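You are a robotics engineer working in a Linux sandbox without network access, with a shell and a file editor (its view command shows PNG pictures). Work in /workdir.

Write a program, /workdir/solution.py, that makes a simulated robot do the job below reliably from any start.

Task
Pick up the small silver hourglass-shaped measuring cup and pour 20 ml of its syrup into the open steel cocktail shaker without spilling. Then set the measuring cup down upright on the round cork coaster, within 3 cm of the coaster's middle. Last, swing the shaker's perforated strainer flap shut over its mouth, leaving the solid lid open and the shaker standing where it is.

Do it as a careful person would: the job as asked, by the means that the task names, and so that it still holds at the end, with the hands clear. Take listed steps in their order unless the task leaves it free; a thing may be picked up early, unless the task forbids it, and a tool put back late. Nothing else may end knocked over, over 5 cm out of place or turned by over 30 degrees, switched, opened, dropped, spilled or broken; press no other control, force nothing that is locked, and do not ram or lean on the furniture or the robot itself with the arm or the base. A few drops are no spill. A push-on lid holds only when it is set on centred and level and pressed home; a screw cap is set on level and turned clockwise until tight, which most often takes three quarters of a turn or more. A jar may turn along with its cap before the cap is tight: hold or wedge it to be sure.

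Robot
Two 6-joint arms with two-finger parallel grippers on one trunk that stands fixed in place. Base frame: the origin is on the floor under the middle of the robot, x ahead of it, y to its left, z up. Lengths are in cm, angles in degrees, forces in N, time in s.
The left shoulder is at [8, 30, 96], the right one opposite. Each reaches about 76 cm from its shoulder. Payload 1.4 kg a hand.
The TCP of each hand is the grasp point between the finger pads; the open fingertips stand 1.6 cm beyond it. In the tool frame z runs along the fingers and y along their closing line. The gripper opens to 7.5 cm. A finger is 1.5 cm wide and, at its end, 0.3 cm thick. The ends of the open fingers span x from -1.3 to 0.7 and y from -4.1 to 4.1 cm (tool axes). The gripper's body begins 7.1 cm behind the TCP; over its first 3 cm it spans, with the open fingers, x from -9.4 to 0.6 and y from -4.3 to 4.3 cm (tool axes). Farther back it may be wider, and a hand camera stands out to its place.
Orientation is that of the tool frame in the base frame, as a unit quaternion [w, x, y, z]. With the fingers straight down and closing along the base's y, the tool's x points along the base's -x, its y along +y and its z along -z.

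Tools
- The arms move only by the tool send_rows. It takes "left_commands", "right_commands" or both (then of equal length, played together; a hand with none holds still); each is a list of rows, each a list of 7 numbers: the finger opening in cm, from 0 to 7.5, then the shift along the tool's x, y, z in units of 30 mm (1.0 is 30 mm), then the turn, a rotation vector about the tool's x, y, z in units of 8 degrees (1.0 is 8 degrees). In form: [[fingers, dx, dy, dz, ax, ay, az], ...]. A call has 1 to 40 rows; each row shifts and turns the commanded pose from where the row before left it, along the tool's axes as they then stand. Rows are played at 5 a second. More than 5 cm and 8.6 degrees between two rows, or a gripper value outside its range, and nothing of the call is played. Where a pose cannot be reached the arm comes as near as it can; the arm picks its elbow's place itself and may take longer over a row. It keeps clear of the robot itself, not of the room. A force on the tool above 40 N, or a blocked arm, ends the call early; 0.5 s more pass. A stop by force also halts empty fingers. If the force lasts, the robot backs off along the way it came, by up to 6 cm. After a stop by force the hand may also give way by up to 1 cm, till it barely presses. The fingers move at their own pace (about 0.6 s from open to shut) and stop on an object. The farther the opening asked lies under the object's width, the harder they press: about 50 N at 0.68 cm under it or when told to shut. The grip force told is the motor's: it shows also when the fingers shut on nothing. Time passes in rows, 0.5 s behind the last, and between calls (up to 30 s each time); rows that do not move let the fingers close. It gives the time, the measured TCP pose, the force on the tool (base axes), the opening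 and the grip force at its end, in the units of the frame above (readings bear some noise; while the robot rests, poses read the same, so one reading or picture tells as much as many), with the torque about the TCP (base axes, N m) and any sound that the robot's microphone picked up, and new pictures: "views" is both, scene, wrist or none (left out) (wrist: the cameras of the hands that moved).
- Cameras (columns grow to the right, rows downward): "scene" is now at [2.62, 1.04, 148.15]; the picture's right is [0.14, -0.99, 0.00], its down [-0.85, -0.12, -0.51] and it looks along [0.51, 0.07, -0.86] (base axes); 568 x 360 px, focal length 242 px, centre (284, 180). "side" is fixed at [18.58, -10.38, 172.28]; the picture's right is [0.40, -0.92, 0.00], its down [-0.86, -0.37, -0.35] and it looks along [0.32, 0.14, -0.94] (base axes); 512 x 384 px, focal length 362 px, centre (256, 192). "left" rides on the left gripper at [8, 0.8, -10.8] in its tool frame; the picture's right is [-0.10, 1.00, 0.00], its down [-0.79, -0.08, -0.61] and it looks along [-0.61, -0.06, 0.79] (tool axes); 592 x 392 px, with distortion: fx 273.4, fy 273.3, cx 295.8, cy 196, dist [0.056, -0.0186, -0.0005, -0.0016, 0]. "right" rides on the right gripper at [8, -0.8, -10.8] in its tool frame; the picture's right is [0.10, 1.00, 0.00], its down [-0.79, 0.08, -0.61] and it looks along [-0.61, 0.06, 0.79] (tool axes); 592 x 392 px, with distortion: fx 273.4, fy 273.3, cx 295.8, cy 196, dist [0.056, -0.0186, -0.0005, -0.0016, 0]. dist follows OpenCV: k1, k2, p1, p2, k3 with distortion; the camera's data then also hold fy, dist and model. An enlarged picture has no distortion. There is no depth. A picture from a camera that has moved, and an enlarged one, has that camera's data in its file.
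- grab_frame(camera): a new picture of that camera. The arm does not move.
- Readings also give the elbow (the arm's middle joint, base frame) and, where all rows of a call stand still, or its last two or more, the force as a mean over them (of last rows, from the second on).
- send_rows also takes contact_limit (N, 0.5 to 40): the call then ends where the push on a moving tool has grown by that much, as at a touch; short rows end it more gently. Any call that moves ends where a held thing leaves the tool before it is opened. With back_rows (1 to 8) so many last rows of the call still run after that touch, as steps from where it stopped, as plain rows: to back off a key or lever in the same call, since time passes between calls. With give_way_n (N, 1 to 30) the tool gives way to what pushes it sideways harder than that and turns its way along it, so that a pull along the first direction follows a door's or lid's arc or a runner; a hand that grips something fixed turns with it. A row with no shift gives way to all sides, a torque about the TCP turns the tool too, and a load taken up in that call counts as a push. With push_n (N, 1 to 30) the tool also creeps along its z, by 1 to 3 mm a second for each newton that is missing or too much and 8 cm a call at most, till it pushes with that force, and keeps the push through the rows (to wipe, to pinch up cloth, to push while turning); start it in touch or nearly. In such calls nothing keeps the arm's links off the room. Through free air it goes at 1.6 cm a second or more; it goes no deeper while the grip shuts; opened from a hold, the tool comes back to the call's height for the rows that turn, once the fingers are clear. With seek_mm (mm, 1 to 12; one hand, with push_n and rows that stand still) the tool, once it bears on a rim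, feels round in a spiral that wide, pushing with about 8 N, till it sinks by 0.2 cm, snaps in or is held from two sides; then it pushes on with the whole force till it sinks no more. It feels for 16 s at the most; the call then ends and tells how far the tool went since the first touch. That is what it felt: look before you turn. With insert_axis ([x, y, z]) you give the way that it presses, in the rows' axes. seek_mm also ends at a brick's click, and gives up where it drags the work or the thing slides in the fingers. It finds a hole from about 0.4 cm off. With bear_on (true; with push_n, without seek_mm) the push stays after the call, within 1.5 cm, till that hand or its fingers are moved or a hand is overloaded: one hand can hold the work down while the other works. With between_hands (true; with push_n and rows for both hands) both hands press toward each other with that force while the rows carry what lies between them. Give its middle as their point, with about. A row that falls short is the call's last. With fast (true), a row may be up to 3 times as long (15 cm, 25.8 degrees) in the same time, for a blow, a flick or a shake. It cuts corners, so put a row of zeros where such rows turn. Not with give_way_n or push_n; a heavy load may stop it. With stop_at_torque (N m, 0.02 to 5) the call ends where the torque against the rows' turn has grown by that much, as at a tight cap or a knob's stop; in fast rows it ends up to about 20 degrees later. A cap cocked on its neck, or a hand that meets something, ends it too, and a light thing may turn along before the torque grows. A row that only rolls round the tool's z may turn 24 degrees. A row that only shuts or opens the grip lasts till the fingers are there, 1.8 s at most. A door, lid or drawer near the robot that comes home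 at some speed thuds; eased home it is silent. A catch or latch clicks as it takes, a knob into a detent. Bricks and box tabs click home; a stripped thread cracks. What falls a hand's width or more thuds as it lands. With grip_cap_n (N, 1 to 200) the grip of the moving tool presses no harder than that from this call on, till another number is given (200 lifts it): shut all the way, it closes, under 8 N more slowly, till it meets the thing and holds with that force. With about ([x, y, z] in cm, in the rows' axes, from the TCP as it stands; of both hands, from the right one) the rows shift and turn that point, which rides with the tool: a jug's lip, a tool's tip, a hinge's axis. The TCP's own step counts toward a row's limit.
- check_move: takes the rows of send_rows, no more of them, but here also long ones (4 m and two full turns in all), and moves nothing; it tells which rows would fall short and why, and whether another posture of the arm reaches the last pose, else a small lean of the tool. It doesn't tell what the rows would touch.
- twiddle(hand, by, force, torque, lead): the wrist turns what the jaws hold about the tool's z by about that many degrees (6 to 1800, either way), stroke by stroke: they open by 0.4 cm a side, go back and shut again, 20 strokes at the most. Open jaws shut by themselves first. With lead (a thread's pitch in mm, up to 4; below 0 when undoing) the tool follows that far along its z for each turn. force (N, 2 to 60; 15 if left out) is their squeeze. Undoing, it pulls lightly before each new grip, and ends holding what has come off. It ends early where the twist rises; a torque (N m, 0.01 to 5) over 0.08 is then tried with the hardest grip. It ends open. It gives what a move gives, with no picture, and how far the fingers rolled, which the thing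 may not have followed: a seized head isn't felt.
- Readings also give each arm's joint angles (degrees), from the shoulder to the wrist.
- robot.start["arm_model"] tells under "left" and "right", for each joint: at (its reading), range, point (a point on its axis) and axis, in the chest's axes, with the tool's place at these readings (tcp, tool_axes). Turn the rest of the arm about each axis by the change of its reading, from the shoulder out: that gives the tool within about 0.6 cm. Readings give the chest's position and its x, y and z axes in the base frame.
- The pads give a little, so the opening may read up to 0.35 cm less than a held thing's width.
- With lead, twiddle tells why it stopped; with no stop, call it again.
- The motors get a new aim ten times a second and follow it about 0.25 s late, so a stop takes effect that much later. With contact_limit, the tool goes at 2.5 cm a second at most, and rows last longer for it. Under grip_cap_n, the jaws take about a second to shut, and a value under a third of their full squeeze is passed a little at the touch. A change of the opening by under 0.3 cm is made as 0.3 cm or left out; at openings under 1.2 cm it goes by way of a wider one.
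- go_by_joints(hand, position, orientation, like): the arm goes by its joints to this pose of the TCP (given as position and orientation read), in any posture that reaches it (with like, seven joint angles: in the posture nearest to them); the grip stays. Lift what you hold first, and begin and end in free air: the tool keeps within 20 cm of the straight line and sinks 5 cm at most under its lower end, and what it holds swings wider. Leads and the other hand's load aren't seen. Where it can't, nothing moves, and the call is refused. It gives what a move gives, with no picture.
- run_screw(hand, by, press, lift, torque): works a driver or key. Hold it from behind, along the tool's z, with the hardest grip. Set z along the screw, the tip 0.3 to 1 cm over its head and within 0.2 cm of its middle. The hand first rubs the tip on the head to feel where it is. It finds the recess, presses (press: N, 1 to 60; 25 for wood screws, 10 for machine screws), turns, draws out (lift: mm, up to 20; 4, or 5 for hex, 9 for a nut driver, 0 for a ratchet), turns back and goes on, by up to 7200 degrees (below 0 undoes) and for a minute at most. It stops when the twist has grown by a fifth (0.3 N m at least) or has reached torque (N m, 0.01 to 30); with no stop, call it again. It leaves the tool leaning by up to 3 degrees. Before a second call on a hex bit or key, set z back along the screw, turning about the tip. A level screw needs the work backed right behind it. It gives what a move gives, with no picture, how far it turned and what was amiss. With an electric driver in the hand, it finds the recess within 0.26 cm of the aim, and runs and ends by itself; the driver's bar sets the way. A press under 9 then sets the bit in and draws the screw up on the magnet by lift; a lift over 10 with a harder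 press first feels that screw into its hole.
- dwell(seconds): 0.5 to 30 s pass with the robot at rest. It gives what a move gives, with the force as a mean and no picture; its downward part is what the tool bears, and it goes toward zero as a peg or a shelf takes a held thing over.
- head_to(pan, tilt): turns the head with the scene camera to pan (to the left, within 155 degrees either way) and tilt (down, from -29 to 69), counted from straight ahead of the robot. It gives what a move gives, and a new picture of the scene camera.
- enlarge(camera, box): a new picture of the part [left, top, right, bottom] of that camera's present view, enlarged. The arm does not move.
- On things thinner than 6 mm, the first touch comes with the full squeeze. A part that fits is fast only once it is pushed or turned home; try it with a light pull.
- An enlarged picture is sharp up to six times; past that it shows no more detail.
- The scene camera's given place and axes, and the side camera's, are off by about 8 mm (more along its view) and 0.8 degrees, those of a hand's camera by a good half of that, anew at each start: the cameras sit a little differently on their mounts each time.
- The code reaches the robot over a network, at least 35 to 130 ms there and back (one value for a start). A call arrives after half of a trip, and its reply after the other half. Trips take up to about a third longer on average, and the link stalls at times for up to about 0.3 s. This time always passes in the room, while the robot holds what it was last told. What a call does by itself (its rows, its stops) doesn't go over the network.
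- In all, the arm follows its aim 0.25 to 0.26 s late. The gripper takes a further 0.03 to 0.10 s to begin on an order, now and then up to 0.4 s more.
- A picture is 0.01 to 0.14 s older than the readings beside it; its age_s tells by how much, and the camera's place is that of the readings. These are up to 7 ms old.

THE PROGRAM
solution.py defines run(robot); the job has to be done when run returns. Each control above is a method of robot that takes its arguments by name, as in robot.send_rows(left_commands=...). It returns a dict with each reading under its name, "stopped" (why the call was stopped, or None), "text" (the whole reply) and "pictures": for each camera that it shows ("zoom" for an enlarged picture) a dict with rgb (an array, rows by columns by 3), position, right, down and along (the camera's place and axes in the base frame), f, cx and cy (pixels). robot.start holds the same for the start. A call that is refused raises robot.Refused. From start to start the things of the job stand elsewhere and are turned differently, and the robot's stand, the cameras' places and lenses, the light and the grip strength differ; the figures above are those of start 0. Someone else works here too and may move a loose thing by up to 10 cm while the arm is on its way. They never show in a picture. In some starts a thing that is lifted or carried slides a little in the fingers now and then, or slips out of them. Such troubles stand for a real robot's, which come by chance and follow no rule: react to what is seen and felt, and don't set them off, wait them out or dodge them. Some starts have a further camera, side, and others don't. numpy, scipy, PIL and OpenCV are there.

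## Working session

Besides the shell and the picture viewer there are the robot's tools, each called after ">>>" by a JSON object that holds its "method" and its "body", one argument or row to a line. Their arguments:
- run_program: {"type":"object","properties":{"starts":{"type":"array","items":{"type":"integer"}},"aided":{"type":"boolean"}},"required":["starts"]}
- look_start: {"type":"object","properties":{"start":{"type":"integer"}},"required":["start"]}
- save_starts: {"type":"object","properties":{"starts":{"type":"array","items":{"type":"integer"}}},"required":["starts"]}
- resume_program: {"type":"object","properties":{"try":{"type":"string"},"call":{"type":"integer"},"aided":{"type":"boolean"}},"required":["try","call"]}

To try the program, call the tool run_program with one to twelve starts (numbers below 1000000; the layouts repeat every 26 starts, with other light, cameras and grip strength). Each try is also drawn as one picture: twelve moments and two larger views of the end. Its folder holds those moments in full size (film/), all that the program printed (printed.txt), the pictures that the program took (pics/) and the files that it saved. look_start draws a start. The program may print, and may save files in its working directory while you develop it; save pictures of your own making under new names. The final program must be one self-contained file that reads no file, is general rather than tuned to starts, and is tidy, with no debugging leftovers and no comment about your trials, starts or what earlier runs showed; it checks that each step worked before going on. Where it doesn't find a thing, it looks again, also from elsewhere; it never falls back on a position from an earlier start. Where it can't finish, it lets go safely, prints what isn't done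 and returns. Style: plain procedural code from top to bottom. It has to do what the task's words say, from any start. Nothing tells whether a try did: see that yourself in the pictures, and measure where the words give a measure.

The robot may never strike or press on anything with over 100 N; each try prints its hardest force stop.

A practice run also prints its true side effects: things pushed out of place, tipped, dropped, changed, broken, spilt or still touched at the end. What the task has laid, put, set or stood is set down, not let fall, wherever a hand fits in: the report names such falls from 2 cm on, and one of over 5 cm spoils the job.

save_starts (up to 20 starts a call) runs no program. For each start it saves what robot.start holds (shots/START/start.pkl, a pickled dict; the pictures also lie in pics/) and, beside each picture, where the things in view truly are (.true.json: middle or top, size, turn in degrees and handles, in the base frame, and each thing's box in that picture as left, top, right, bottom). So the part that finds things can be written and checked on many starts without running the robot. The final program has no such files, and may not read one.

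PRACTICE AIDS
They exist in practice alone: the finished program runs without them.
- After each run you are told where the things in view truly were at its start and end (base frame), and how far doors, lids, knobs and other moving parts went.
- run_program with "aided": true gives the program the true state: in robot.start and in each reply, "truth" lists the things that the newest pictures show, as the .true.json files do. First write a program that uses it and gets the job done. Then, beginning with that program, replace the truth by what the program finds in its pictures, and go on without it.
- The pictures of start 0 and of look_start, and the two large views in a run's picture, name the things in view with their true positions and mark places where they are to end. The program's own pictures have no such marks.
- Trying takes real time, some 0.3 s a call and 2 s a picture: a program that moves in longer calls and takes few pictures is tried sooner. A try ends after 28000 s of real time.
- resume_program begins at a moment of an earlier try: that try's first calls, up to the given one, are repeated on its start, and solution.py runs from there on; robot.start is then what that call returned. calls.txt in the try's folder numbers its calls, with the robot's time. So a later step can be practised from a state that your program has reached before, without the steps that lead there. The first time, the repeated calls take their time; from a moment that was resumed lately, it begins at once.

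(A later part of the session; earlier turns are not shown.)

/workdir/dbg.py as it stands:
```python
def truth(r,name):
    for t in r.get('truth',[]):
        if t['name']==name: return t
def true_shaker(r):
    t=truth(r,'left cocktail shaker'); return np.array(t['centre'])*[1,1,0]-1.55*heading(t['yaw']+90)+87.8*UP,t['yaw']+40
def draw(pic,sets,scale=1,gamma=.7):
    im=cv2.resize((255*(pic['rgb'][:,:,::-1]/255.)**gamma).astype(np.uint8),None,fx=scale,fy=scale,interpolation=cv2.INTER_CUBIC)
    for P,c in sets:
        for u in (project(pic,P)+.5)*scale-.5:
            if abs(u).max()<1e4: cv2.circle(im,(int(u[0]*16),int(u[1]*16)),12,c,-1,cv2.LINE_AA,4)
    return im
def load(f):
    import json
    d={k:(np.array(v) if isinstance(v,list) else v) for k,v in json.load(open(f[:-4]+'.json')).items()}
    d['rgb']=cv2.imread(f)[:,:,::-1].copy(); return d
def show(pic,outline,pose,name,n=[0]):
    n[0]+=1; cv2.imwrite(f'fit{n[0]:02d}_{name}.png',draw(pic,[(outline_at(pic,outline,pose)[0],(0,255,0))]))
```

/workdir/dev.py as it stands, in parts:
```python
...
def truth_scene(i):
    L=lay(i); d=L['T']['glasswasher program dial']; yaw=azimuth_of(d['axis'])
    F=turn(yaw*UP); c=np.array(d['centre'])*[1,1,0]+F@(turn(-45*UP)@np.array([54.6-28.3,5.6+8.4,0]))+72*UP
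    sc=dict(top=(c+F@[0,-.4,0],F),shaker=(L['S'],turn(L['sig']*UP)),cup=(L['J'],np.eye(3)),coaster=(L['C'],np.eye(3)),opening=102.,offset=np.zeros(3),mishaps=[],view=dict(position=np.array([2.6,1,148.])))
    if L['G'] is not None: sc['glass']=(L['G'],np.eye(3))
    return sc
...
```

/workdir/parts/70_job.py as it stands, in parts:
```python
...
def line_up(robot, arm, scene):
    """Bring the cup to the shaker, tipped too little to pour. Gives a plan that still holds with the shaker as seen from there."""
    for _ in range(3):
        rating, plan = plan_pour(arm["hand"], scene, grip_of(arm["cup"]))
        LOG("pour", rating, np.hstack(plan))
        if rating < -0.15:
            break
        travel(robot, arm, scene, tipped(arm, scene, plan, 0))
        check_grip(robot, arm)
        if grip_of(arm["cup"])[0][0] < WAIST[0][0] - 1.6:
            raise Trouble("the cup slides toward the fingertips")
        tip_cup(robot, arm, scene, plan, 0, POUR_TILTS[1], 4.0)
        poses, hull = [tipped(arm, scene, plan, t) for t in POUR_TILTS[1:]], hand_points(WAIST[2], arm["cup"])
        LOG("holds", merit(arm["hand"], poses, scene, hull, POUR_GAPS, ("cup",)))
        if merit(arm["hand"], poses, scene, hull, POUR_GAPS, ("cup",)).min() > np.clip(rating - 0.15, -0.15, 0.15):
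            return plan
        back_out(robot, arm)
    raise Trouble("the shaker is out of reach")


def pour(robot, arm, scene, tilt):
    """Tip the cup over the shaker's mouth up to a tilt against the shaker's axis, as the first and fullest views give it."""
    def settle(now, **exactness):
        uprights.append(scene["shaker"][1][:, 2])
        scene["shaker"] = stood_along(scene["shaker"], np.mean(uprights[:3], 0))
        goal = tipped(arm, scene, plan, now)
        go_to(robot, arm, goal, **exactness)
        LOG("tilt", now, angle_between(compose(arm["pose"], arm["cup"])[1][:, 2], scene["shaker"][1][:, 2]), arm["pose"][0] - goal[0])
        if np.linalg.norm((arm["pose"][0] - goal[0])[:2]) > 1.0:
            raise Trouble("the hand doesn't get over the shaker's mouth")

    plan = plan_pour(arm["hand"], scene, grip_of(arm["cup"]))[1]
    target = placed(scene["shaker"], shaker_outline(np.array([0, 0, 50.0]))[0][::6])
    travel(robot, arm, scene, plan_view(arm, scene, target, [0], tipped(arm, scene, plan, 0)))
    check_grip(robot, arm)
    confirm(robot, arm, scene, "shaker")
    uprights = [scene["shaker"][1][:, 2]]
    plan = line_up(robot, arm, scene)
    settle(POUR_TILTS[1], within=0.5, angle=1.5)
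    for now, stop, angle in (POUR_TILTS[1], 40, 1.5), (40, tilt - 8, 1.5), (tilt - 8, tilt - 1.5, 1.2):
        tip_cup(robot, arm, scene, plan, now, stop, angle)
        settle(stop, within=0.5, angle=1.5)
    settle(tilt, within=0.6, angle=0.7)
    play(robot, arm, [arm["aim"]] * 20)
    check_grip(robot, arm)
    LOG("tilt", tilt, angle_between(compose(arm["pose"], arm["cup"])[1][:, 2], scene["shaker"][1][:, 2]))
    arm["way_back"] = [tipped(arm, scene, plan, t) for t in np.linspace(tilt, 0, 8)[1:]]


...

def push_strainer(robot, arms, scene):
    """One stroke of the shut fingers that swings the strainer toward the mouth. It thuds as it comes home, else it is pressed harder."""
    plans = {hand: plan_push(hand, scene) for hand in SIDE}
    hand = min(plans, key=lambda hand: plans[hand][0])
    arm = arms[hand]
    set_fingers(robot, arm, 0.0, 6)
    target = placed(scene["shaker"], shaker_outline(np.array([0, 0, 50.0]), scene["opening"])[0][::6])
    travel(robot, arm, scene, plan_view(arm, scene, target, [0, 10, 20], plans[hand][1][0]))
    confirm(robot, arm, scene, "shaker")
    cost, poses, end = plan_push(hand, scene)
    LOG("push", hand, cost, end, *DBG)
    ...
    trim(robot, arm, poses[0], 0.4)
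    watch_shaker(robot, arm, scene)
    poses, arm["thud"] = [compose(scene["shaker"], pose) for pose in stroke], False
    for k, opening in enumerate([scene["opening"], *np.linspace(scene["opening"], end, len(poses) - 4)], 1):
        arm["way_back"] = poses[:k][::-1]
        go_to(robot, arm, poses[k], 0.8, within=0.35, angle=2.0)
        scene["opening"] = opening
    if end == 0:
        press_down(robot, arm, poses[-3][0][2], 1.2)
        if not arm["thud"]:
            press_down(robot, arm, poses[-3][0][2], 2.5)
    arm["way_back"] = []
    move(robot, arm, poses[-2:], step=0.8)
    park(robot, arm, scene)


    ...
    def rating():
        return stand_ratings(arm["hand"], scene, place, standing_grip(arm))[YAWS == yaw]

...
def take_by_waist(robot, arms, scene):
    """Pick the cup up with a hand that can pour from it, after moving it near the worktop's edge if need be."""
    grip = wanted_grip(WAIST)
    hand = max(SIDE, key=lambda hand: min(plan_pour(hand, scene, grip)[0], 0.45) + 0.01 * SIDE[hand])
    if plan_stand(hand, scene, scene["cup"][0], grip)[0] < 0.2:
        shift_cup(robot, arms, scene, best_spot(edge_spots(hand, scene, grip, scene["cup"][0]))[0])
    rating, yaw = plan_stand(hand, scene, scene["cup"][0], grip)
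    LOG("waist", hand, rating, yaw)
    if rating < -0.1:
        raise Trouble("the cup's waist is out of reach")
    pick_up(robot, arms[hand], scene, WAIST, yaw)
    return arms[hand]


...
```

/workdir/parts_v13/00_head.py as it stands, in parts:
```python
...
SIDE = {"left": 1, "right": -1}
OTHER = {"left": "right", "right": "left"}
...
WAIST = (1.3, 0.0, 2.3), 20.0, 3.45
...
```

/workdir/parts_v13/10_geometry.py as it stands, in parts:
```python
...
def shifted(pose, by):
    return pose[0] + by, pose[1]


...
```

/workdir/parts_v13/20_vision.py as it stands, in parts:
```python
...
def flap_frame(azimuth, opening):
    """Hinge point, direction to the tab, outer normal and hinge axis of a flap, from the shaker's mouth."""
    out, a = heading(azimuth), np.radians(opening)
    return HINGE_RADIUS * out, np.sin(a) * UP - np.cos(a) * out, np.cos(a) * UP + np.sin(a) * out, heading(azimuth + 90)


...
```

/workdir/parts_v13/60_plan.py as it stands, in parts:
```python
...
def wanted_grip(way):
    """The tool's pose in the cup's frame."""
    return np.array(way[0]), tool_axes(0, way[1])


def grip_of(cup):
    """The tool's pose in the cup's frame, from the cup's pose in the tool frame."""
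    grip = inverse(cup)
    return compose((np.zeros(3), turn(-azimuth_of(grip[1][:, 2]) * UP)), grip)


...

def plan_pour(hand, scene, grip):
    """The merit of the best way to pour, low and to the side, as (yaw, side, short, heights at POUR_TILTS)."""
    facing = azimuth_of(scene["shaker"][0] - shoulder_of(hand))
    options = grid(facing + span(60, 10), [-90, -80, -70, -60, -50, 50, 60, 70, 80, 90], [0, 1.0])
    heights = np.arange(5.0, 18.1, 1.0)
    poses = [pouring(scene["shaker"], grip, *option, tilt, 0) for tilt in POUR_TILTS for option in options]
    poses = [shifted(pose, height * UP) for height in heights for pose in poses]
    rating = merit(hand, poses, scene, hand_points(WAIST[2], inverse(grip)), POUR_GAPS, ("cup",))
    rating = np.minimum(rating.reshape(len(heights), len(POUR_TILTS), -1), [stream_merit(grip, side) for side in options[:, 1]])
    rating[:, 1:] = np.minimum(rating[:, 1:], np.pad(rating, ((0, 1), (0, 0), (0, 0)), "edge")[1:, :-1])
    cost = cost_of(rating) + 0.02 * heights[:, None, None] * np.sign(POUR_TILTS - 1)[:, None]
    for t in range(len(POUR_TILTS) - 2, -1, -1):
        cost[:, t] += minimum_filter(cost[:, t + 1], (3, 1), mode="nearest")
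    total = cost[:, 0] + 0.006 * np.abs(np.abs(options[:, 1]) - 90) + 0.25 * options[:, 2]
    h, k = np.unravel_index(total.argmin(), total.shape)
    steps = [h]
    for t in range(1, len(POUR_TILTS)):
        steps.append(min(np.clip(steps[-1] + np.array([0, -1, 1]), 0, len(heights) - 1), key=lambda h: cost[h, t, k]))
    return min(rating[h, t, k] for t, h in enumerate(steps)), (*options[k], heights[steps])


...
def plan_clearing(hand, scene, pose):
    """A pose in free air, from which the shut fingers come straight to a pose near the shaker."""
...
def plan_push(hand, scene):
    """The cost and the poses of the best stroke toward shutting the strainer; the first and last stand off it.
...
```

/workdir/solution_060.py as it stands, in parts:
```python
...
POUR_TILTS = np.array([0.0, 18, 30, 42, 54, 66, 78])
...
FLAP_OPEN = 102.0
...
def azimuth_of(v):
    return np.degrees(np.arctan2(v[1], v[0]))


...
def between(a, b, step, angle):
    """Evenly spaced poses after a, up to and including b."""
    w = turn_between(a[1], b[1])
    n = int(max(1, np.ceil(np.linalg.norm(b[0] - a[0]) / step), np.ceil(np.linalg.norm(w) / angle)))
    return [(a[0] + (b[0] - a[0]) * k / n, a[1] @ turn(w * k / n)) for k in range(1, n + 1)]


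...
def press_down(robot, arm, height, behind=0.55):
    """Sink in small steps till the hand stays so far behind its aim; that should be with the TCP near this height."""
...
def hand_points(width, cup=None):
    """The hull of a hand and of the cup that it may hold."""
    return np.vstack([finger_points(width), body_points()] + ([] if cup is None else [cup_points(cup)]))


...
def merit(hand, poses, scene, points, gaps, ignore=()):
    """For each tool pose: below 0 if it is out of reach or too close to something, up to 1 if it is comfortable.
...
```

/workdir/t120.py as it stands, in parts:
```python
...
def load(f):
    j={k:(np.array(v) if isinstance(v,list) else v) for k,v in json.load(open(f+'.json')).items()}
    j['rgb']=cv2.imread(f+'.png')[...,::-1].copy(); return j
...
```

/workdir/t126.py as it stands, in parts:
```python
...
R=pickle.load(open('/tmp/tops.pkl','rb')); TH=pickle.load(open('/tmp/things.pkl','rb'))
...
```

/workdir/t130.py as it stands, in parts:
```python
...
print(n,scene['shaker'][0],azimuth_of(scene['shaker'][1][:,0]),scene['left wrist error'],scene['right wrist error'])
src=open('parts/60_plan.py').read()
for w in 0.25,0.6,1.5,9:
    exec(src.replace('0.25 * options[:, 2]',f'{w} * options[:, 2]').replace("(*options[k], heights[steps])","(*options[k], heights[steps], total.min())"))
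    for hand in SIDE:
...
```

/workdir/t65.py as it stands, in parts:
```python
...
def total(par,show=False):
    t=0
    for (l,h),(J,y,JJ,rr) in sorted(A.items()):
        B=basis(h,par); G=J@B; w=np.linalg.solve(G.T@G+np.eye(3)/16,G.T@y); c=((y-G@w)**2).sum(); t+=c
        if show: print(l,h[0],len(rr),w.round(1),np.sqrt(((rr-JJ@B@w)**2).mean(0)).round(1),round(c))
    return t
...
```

View /workdir/v/m2.jpg

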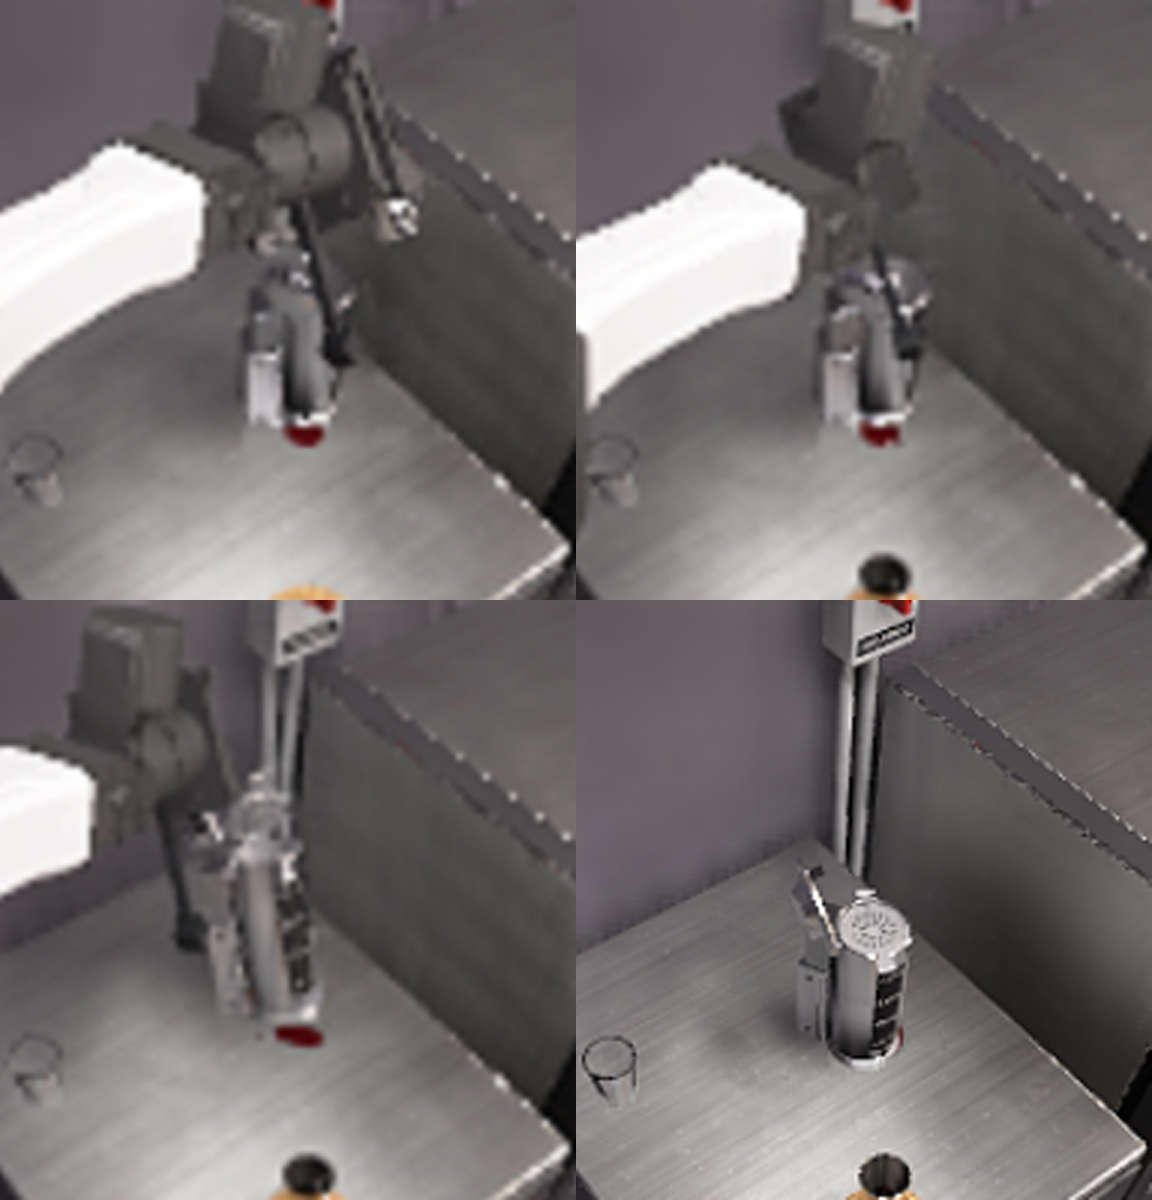

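```bash
cd /workdir && cat build.sh final.sh; cat dev.py | head -40; cat plan_test.py | head -40; python3 - <<'EOF'
import pickle
S=pickle.load(open('/workdir/scenes.pkl','rb')); print(type(S),len(S)); k=list(S)[0] if isinstance(S,dict) else 0
print(k,{a:(type(b).__name__) for a,b in S[k].items()}); print(list(S)[:60] if isinstance(S,dict) else '')
EOF
nproc; cat fresh.py
```

```text
#!/bin/bash
# dev build: parts + (optional experiment files) + logging
cd /workdir; cat parts/*.py dbg.py "$@" log.py > solution.py; python3 -m py_compile solution.py && python3 -m pyflakes solution.py 2>/dev/null
#!/bin/bash
# clean build: parts without logging
cd /workdir; cat parts/*.py | grep -v '^ *LOG(' | grep -v '^ *global DBG' > solution.py; python3 -m py_compile solution.py; grep -n "LOG\|DBG" solution.py; wc -l solution.py
import glob,json,time,pickle,sys
exec(''.join(open(f).read() for f in sorted(glob.glob('parts/*.py'))))
exec(open('dbg.py').read())
def LOG(*a): pass
from layouts import lay
from mont import mont
def truth_scene(i):
    L=lay(i); d=L['T']['glasswasher program dial']; yaw=azimuth_of(d['axis'])
    F=turn(yaw*UP); c=np.array(d['centre'])*[1,1,0]+F@(turn(-45*UP)@np.array([54.6-28.3,5.6+8.4,0]))+72*UP
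    sc=dict(top=(c+F@[0,-.4,0],F),shaker=(L['S'],turn(L['sig']*UP)),cup=(L['J'],np.eye(3)),coaster=(L['C'],np.eye(3)),opening=102.,offset=np.zeros(3),mishaps=[],view=dict(position=np.array([2.6,1,148.])))
    if L['G'] is not None: sc['glass']=(L['G'],np.eye(3))
    return sc
np.set_printoptions(precision=2,suppress=True,linewidth=170)
import time
exec(''.join(open(f'parts/{f}.py').read() for f in('00_head','10_geometry','40_model')))
from vis import ring
from layouts import lay
def truth_scene(i):
    L=lay(i); d=L['T']['glasswasher program dial']; yaw=azimuth_of(d['axis'])
    F=turn(yaw*UP); c=np.array(d['centre'])*[1,1,0]+F@(turn(-45*UP)@np.array([54.6-28.3,5.6+8.4,0]))+72*UP
    return dict(top=(c,F),shaker=(L['S'],L['sig']),cup=(L['J'],np.eye(3)),coaster=L['C'],glasses=[] if L['G'] is None else [L['G']])
def grip(th,h,b): return np.array([-b,0,h]),tool_axes(0,th)
def pour_pose(lip,tilt,psi,beta):
    F=turn(tilt*heading(psi+90))@turn((psi-beta)*UP)
    return lip-F@(CUP_R[-1]*heading(beta)+CUP_HEIGHT*UP),F
def stand(hand,sc,foot,G,ign):
    best=(-99,)
    for yaw in range(-130,131,5):
        g=compose((foot,turn(yaw*UP)),G)
        ps=[shifted(g,-k*heading(yaw)+u*UP) for k,u in((0,0),(3.5,0),(7,1),(7,6),(0,6))]
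        s,gap=assess(hand,ps,sc,hand_points(7.5),ign)
        m=merit(s,gap).min()
        if m>best[0]: best=(round(m,2),yaw,round(s.min()),round(gap.min(),1))
    return best
def pour(hand,sc,G,betas):
    pts=np.vstack([hand_points(4.2),(cup_points()-G[0])@G[1]]); best=(-99,)
    S=sc['shaker'][0]
    for beta in betas:
      for yaw in range(-100,101,10):
        psi=yaw+beta
        Hs=np.arange(5,17,1.5); tilts=(0,20,35,50,68)
        ps=[compose(pour_pose(S-.8*heading(psi)+H*UP,t,psi,beta),G) for t in tilts for H in Hs]
        s,gap=assess(hand,ps,sc,pts,('cup',))
        m=merit(s,gap,2.5).reshape(len(tilts),-1)
        mm=m[1:].min(0); k=(mm-.02*Hs).argmax()
        if mm[k]-.02*Hs[k]>best[0]: best=(round(mm[k]-.02*Hs[k],2),yaw,beta,Hs[k],round(s.reshape(5,-1)[1:,k].min()),round(gap.reshape(5,-1)[1:,k].min(),1))
    return best
if __name__=='__main__':
    import sys
    th,h,b,be=map(float,sys.argv[1:5]); G=grip(th,h,b)
    for i in range(26):
        sc=truth_scene(i); t=time.time()
        print(i,*[' '.join([hand[0].upper(),*(str(tuple(map(float,x))).replace('.0,',',').replace(' ','') for x in(stand(hand,sc,sc['cup'][0],G,('cup','top')),pour(hand,sc,G,(-be,be)),stand(hand,sc,sc['coaster'],G,('cup','top'))))]) for hand in SIDE],sep=' | ')
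<class 'list'> 26
0 {'top': 'tuple', 'shaker': 'tuple', 'cup': 'tuple', 'coaster': 'tuple', 'opening': 'float', 'offset': 'ndarray', 'glass': 'tuple'}

2
import sys,glob,random
used={int(d.split('start')[1]) for d in glob.glob('runs/*_start*')}
random.seed(len(used))
out=[]
for L in map(int,sys.argv[1:]):
    while True:
        s=random.randrange(5000,38000)*26+L
        if s not in used and s not in out: break
    out.append(s)
print(out)
```

```bash
cd /workdir && export OMP_NUM_THREADS=1 && cat > t131.py <<'EOF'
exec(open('dev.py').read())
src=open('parts/60_plan.py').read()
def variant(w):
    g=dict(globals()); exec(src.replace('0.25 * options[:, 2]',f'{w} * options[:, 2]').replace("(*options[k], heights[steps])","(*options[k], heights[steps], total.min())"),g); return g['plan_pour']
A,B=variant(0.25),variant(0.6)
f=lambda r: f'{r[0]:5.2f} y{r[1][0]:4.0f} s{r[1][1]:3.0f} sh{r[1][2]:.0f} h{r[1][3][2]:2.0f},{r[1][3][3]:2.0f},{r[1][3][5]:2.0f} c{r[1][4]:5.2f}'
for i in range(int(sys.argv[1]),26,2):
    sc=truth_scene(i); g=wanted_grip(WAIST)
    a={h:A(h,sc,g) for h in SIDE}; b={h:B(h,sc,g) for h in SIDE}
    now=max(SIDE,key=lambda h:min(a[h][0],.45)+.01*SIDE[h])
    p={h:plan_push(h,sc)+(DBG,) for h in SIDE}; ph=min(p,key=lambda h:p[h][0])
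    print(f'{i:2d}',now[0].upper(),'|',f(a['left']),'|',f(a['right']),'||',f(b['left']) if b['left'][1][2]!=a['left'][1][2] else '=','|',f(b['right']) if b['right'][1][2]!=a['right'][1][2] else '=','|| push',ph[0],f'{p[ph][0]:.1f} end {p[ph][2]:.0f} spot',p[ph][3][1][0][-1],f'other {p[OTHER[ph]][0]:.1f}',flush=True)
EOF
(time python3 t131.py 0 > o1.txt) 2>&1 | grep real & python3 t131.py 1 > o2.txt; wait; sort -n o1.txt o2.txt
```

```text
real	1m50.723s
 0 L |  0.86 y -46 s-70 sh0 h12,11,11 c 1.31 | -0.50 y  35 s-90 sh1 h 9, 9,10 c60.21 || = | = || push l 0.1 end 0 spot 0 other 0.2
 1 L |  0.38 y -13 s-90 sh1 h13,13,11 c 2.17 |  0.11 y  16 s-90 sh1 h 9, 8, 9 c 3.60 || = | = || push r 0.1 end 0 spot 0 other 0.4
 2 L |  0.80 y -49 s-70 sh0 h10, 9,11 c 1.24 |  0.71 y -15 s-80 sh0 h14,13,12 c 1.43 || = | = || push l 0.1 end 0 spot 0 other 0.1
 3 L |  0.80 y  -6 s-70 sh0 h10, 9,11 c 1.23 |  0.80 y  -5 s-70 sh0 h10, 9,11 c 1.23 || = | = || push l 0.1 end 0 spot 0 other 0.1
 4 L |  0.80 y -40 s-70 sh0 h10, 9,11 c 1.23 |  0.47 y  23 s-80 sh1 h15,14,13 c 2.13 || = |  0.34 y  23 s-90 sh0 h15,14,12 c 2.23 || push l 0.1 end 0 spot 0 other 0.1
 5 L |  0.80 y  18 s 70 sh0 h10, 9,11 c 1.23 |  0.72 y  30 s 70 sh0 h11,10,10 c 1.24 || = | = || push r 0.1 end 0 spot 0 other 0.2
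 6 L |  0.77 y -44 s 80 sh1 h10, 9, 9 c 1.32 |  0.80 y  30 s-70 sh0 h10, 9,11 c 1.24 ||  0.64 y -34 s 80 sh0 h13,13,11 c 1.39 | = || push r 0.1 end 0 spot 0 other 1.8
 7 L |  0.80 y   5 s 70 sh0 h10, 9,11 c 1.22 |  0.84 y   8 s 70 sh0 h11,10,11 c 1.25 || = | = || push r 0.1 end 0 spot 0 other 0.3
 8 L |  0.55 y -11 s 80 sh0 h16,15,13 c 1.68 | -0.00 y  39 s 90 sh1 h 9, 8,10 c 5.93 || = | = || push l 2.8 end 0 spot 4 other 9807058.0
 9 L |  0.80 y -60 s-70 sh0 h10, 9,11 c 1.24 |  0.28 y  25 s-80 sh0 h16,16,14 c 2.21 || = | = || push l 0.1 end 0 spot 0 other 0.1
10 L |  0.80 y -34 s-70 sh0 h10, 9,11 c 1.22 |  0.18 y  30 s-90 sh1 h15,14,12 c 3.15 || = | = || push l 0.1 end 0 spot 0 other 0.1
11 L |  0.71 y  11 s 80 sh0 h17,16,14 c 1.70 |  0.02 y  42 s 90 sh1 h12,11,12 c 5.07 || = | = || push l 0.5 end 0 spot 0 other 7.0
12 L |  0.71 y -51 s 70 sh0 h11,10,10 c 1.25 |  0.80 y  20 s-70 sh0 h10, 9,11 c 1.23 || = | = || push l 0.1 end 0 spot 0 other 0.1
13 L |  0.50 y  -4 s 80 sh1 h16,15,14 c 2.13 |  0.54 y  46 s 80 sh1 h11,10,11 c 1.75 ||  0.45 y -14 s 90 sh0 h16,16,14 c 2.20 |  0.42 y  36 s 90 sh0 h12,11,11 c 1.84 || push l 3.4 end 41 spot 0 other 8.1
14 L |  0.70 y -40 s 70 sh0 h12,11, 9 c 1.27 |  0.76 y  34 s-80 sh0 h10,10,12 c 1.26 || = | = || push r 0.1 end 0 spot 0 other 0.1
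15 L |  0.80 y  33 s 70 sh0 h10, 9,11 c 1.23 |  0.36 y  46 s 80 sh1 h10, 9, 8 c 1.85 || = | = || push l 1.2 end 0 spot 0 other 6538043.8
16 L |  0.46 y  -5 s 90 sh1 h15,14,12 c 2.28 | -13.29 y -29 s-90 sh0 h 5, 5, 5 c22883122.09 || = | = || push l 4.1 end 0 spot 5 other 22883127.2
17 L |  0.78 y -44 s-70 sh0 h10, 9,11 c 1.23 |  0.93 y  -6 s-80 sh0 h13,12,12 c 1.34 || = | = || push l 0.1 end 0 spot 0 other 0.1
18 L |  0.80 y -61 s 70 sh0 h10, 9,11 c 1.23 |  0.80 y  14 s-70 sh0 h10, 9,11 c 1.22 || = | = || push r 0.1 end 0 spot 0 other 0.1
19 L |  0.82 y  42 s 80 sh0 h17,16,14 c 1.62 |  0.73 y  71 s 80 sh0 h15,14,12 c 1.48 || = | = || push l 0.1 end 0 spot 0 other 2.1
20 L |  0.68 y -27 s-80 sh0 h16,15,13 c 1.59 | -10.83 y  21 s 60 sh1 h 7, 6, 5 c19614113.74 || = | = || push l 0.1 end 0 spot 0 other 0.8
21 L |  0.80 y  26 s 70 sh0 h10, 9,11 c 1.24 |  0.80 y  39 s 70 sh0 h10, 9,11 c 1.22 || = | = || push r 0.2 end 0 spot 0 other 0.2
22 L |  0.80 y  25 s 70 sh0 h10, 9,11 c 1.24 |  0.80 y  32 s 70 sh0 h10, 9,11 c 1.23 || = | = || push r 0.3 end 0 spot 0 other 0.5
23 L |  0.62 y  -8 s 80 sh0 h13,12,12 c 1.47 | -11.42 y  30 s 50 sh1 h 8, 7, 5 c19614105.97 || = | = || push l 4.7 end 0 spot 5 other 16345089.4
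24 R |  0.26 y -38 s 90 sh1 h10,10, 9 c 2.36 |  0.78 y  22 s-80 sh1 h10, 9, 9 c 1.31 || = |  0.66 y  22 s-80 sh0 h12,12,11 c 1.35 || push r 0.1 end 0 spot 0 other 3269022.9
25 L |  0.80 y -46 s-70 sh0 h10, 9,11 c 1.23 |  0.67 y  21 s-80 sh0 h16,15,13 c 1.61 || = | = || push l 0.1 end 0 spot 0 other 0.1
```

```bash
cd /workdir && python3 - <<'EOF'
def sub(f,a,b):
    s=open(f).read(); assert s.count(a)==1,(f,a,s.count(a)); open(f,'w').write(s.replace(a,b))
P,J='parts/60_plan.py','parts/70_job.py'
sub(P,'''"""The merit of the best way to pour, low and to the side, as (yaw, side, short, heights at POUR_TILTS)."""''',
 '''"""The cost and the merit of the best way to pour, low and to the side, and that way as (yaw, side, short, heights at POUR_TILTS)."""''')
sub(P,'0.25 * options[:, 2]','0.6 * options[:, 2]')
sub(P,'    return min(rating[h, t, k] for t, h in enumerate(steps)), (*options[k], heights[steps])','    return total.min(), min(rating[h, t, k] for t, h in enumerate(steps)), (*options[k], heights[steps])')
sub(J,'        rating, plan = plan_pour(arm["hand"], scene, grip_of(arm["cup"]))','        _, rating, plan = plan_pour(arm["hand"], scene, grip_of(arm["cup"]))')
sub(J,'plan = plan_pour(arm["hand"], scene, grip_of(arm["cup"]))[1]','plan = plan_pour(arm["hand"], scene, grip_of(arm["cup"]))[2]')
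sub(J,'hand = max(SIDE, key=lambda hand: min(plan_pour(hand, scene, grip)[0], 0.45) + 0.01 * SIDE[hand])','hand = min(SIDE, key=lambda hand: plan_pour(hand, scene, grip)[0] - 0.12 * SIDE[hand])')
sub(J,'''def push_strainer(robot, arms, scene):
    """One stroke of the shut fingers that swings the strainer toward the mouth. It thuds as it comes home, else it is pressed harder."""
''','''def press_home(robot, arm, scene, height):
    """Press the strainer onto the mouth. It thuds as it comes home, else it is pressed harder.

    If the fingers have slipped past it, it stands part open behind them. So their way back leads out of its arc, not along it.
    """
    scene["opening"] = FLAP_OPEN / 2
    arm["way_back"] = [arm["pose"], plan_clearing(arm["hand"], scene, arm["pose"])]
    press_down(robot, arm, height, 1.2)
    if not arm["thud"]:
        press_down(robot, arm, height, 2.5)
    scene["opening"] = 0.0


def push_strainer(robot, arms, scene):
    """One stroke of the shut fingers that swings the strainer toward the mouth."""
''')
sub(J,'''        press_down(robot, arm, poses[-3][0][2], 1.2)
        if not arm["thud"]:
            press_down(robot, arm, poses[-3][0][2], 2.5)
    arm["way_back"] = []''','''        press_home(robot, arm, scene, poses[-3][0][2])
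    arm["way_back"] = []''')
EOF
cat log.py; cat x12.py | head -30; awk '{ if (length($0)>140) print FILENAME": "length($0) }' parts/*.py
export OMP_NUM_THREADS=1; cat > t132.py <<'EOF'
exec(open('dev.py').read())
for i in map(int,sys.argv[1:]):
    sc=truth_scene(i); cost,poses,end=plan_push('left',sc)
    if end>0: sc['opening']=end; cost,poses,end=plan_push('left',sc)
    P=poses[-2]
    for op in 0,51:
        c=plan_clearing('left',dict(sc,opening=op),P)
        path=between(P,c,1.5,9)
        print(i,DBG[1][-1],'tab az',round((azimuth_of(sc['shaker'][1][:,0])+360)%360-180),'yaw',round(azimuth_of(P[1][:,2])),op,c[0]-P[0],[merit('left',path,dict(sc,opening=o),hand_points(0),(0.0,1.0)).min().round(2) for o in (15,30,45,60,80,102)])
EOF
python3 t132.py 13 16 8 & python3 t132.py 23 15 11; wait
```

```text
import time as _time
_LOG={'n':0,'t':0,'truth':{},'f':None}
def LOG(kind,*a):
    if _LOG['f'] is None: _LOG['f']=open('log.txt','w'); np.set_printoptions(precision=2,suppress=True,linewidth=200)
    a=list(a)
    if kind=='prior': _LOG['prior']=a; return
    if kind=='rows':
        hand,n,r,arm=a; _LOG['t']=r['time']; _LOG['reply']=r
        extra=[l for l in r['text'].split('\n') if 'reach' in l or 'heard' in l]
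        a=[hand[0],n,arm['pose'][0].round(1),'lag',(arm['pose'][0]-arm['aim'][0]).round(1),'lead',arm['lead'][0].round(1),'F',np.array(r[hand+'_contact_force']),'w',r[hand+'_gripper_width'],'ff',r[hand+'_finger_force'],'q',np.array(r[hand+'_joint angles']).round(),r['stopped'] or '',*extra]
    elif len(a)>=3 and isinstance(a[-3],dict) and 'rgb' in a[-3]:
        pic,outline,pose=a[-3:]; _LOG['n']+=1; a=a[:-3]+['lean',np.degrees(pose[1][:2,2]),'#%d'%_LOG['n']]
        im=draw(pic,[(outline_at(pic,outline,pose)[0],(0,255,0))])
        if 'mask' in pic: im[pic['mask']>0,2]=np.minimum(im[pic['mask']>0,2].astype(int)+50,255)
        cv2.imwrite(f"fit{_LOG['n']:02d}_{kind}.jpg",im)
        import pickle,gzip; pickle.dump(({k:v for k,v in pic.items() if isinstance(k,str) and k!='gradient'},pose,_LOG.get('prior'),dict(_LOG['truth']),_LOG.get('reply',{}).get('time')),gzip.open(f"{kind}{_LOG['n']:02d}.pkl.gz",'wb',1))
    f=lambda x: f'{x:.2f}' if isinstance(x,(float,np.floating)) else (f'{x[0]} z{x[1][:,2]}' if isinstance(x,tuple) and len(x)==2 and np.shape(x[1])==(3,3) else str(x))
    print(f"{_LOG['t']:.0f}",kind,*map(f,a),file=_LOG['f'],flush=True)
_run=run
def run(robot):
    enlarge=robot.enlarge
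    def spy(**k):
        r=enlarge(**k)
        for t in r.get('truth',[]): _LOG['truth'][t['name']]=t
        j=truth(r,'jigger')
        if j and k['camera']!='scene': LOG('   true cup',j['centre'],j['tilt'])
        return r
    try: robot.enlarge=spy
    except Exception as e: print('no spy',e)
    t=_time.time(); _run(robot); print('real',round(_time.time()-t),'s')

# dev hook: the program's belief about one thing is put 5-10 cm off just before a step is planned
_HOOK={'done':set(),'rng':None}
def _displace(robot,scene,name,tag):
    if tag in _HOOK['done'] or name not in scene: return False
    if _HOOK['rng'] is None: _HOOK['rng']=np.random.default_rng(int(robot.start['pictures']['scene']['rgb'].sum()))
    rng=_HOOK['rng']; _HOOK['done'].add(tag)
    for _ in range(200):
        by=heading(rng.uniform(0,360))*rng.uniform(4,10); p=scene[name][0]+by
        uv=placed(inverse(scene['top']),p)[:2]
        if (np.abs(uv)<np.subtract(TOP_HALF,7)).all() and all(np.linalg.norm((p-scene[o][0])[:2])>(13 if 'shaker' in (o,name) else 10) for o in standing(scene) if o!=name):
            if name=='shaker' and np.linalg.norm(p[:2])>76: continue
            scene[name]=(p,scene[name][1]); LOG('HOOK',tag,name,by); print('hook',tag,name,by.round(1)); return True
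_conf=confirm
def confirm(robot,arm,scene,name):
    _conf(robot,arm,scene,name)
    if name=='shaker': _displace(robot,scene,'shaker','pour' if arm['cup'] is not None else 'push')
parts/50_survey.py: 143
parts/60_plan.py: 164
13 a325 tab az -121 yaw 16 0 [-3.23 -0.92  4.97] [np.float64(0.08), np.float64(0.75), np.float64(0.77), np.float64(0.77), np.float64(0.77), np.float64(0.77)]
13 a325 tab az -121 yaw 16 51 [-3.23 -0.92  4.97] [np.float64(0.08), np.float64(0.75), np.float64(0.77), np.float64(0.77), np.float64(0.77), np.float64(0.77)]
16 8355 tab az -142 yaw 5 0 [0. 0. 6.] [np.float64(-0.03), np.float64(0.11), np.float64(0.99), np.float64(0.99), np.float64(0.99), np.float64(0.99)]
16 8355 tab az -142 yaw 5 51 [-2.58 -3.35  4.26] [np.float64(0.38), np.float64(1.0), np.float64(1.0), np.float64(1.0), np.float64(1.0), np.float64(1.0)]
8 9364 tab az -139 yaw 9 0 [0. 0. 6.] [np.float64(-0.1), np.float64(0.08), np.float64(0.24), np.float64(0.52), np.float64(0.52), np.float64(0.52)]
8 9364 tab az -139 yaw 9 51 [-3.31 -0.53  4.97] [np.float64(-0.12), np.float64(1.0), np.float64(1.0), np.float64(1.0), np.float64(1.0), np.float64(1.0)]
23 7445 tab az -161 yaw -8 0 [0. 0. 6.] [np.float64(-0.15), np.float64(0.02), np.float64(1.0), np.float64(1.0), np.float64(1.0), np.float64(1.0)]
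23 7445 tab az -161 yaw -8 51 [-5.19  0.77  2.91] [np.float64(-0.15), np.float64(1.0), np.float64(1.0), np.float64(1.0), np.float64(1.0), np.float64(1.0)]
15 9560 tab az -158 yaw 13 0 [0. 0. 6.] [np.float64(0.01), np.float64(-0.26), np.float64(-0.22), np.float64(0.26), np.float64(1.0), np.float64(1.0)]
15 9560 tab az -158 yaw 13 51 [-3.43 -0.79  4.86] [np.float64(-0.22), np.float64(-0.28), np.float64(1.0), np.float64(1.0), np.float64(1.0), np.float64(1.0)]
11 1330 tab az -98 yaw -69 0 [-1.2   3.13  4.97] [np.float64(-0.26), np.float64(-0.18), np.float64(-0.26), np.float64(-0.29), np.float64(-0.26), np.float64(-0.29)]
11 1330 tab az -98 yaw -69 51 [-1.2   3.13  4.97] [np.float64(-0.26), np.float64(-0.18), np.float64(-0.26), np.float64(-0.29), np.float64(-0.26), np.float64(-0.29)]
```

```bash
cd /workdir && cat > x14.py <<'EOF'

# dev hook: only the strainer step; the first stroke drifts off the tab
pour_dose=lambda robot,arms,scene,job: job.update(poured=20,leeway=99)
leave_cup=check_cup=lambda *a: None
_push=push_strainer; _go=go_to; _H={'on':False,'n':0}
def push_strainer(robot,arms,scene):
    _H['n']+=1; _H.update(on=_H['n']==1,scene=scene,mode=int(robot.start['pictures']['scene']['rgb'].sum())%3)
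    print('stroke',_H['n'],'from',scene['opening'],'mode',_H['mode'])
    try: _push(robot,arms,scene)
    finally: _H['on']=False
def go_to(robot,arm,goal,*a,**k):
    if _H['on']:
        sc=_H['scene']; hinge,up,normal,axis=flap_frame(0,sc['opening']); R=sc['shaker'][1]
        goal=shifted(goal,R@[up,axis,-axis][_H['mode']]*np.interp(sc['opening'],[45,75],[1.9,0]))
    return _go(robot,arm,goal,*a,**k)
EOF
./build.sh x14.py; python3 fresh.py 13 16 23 13 16 23
```

```text
[785499, 142054, 820713, 416611, 164076, 624179]
```

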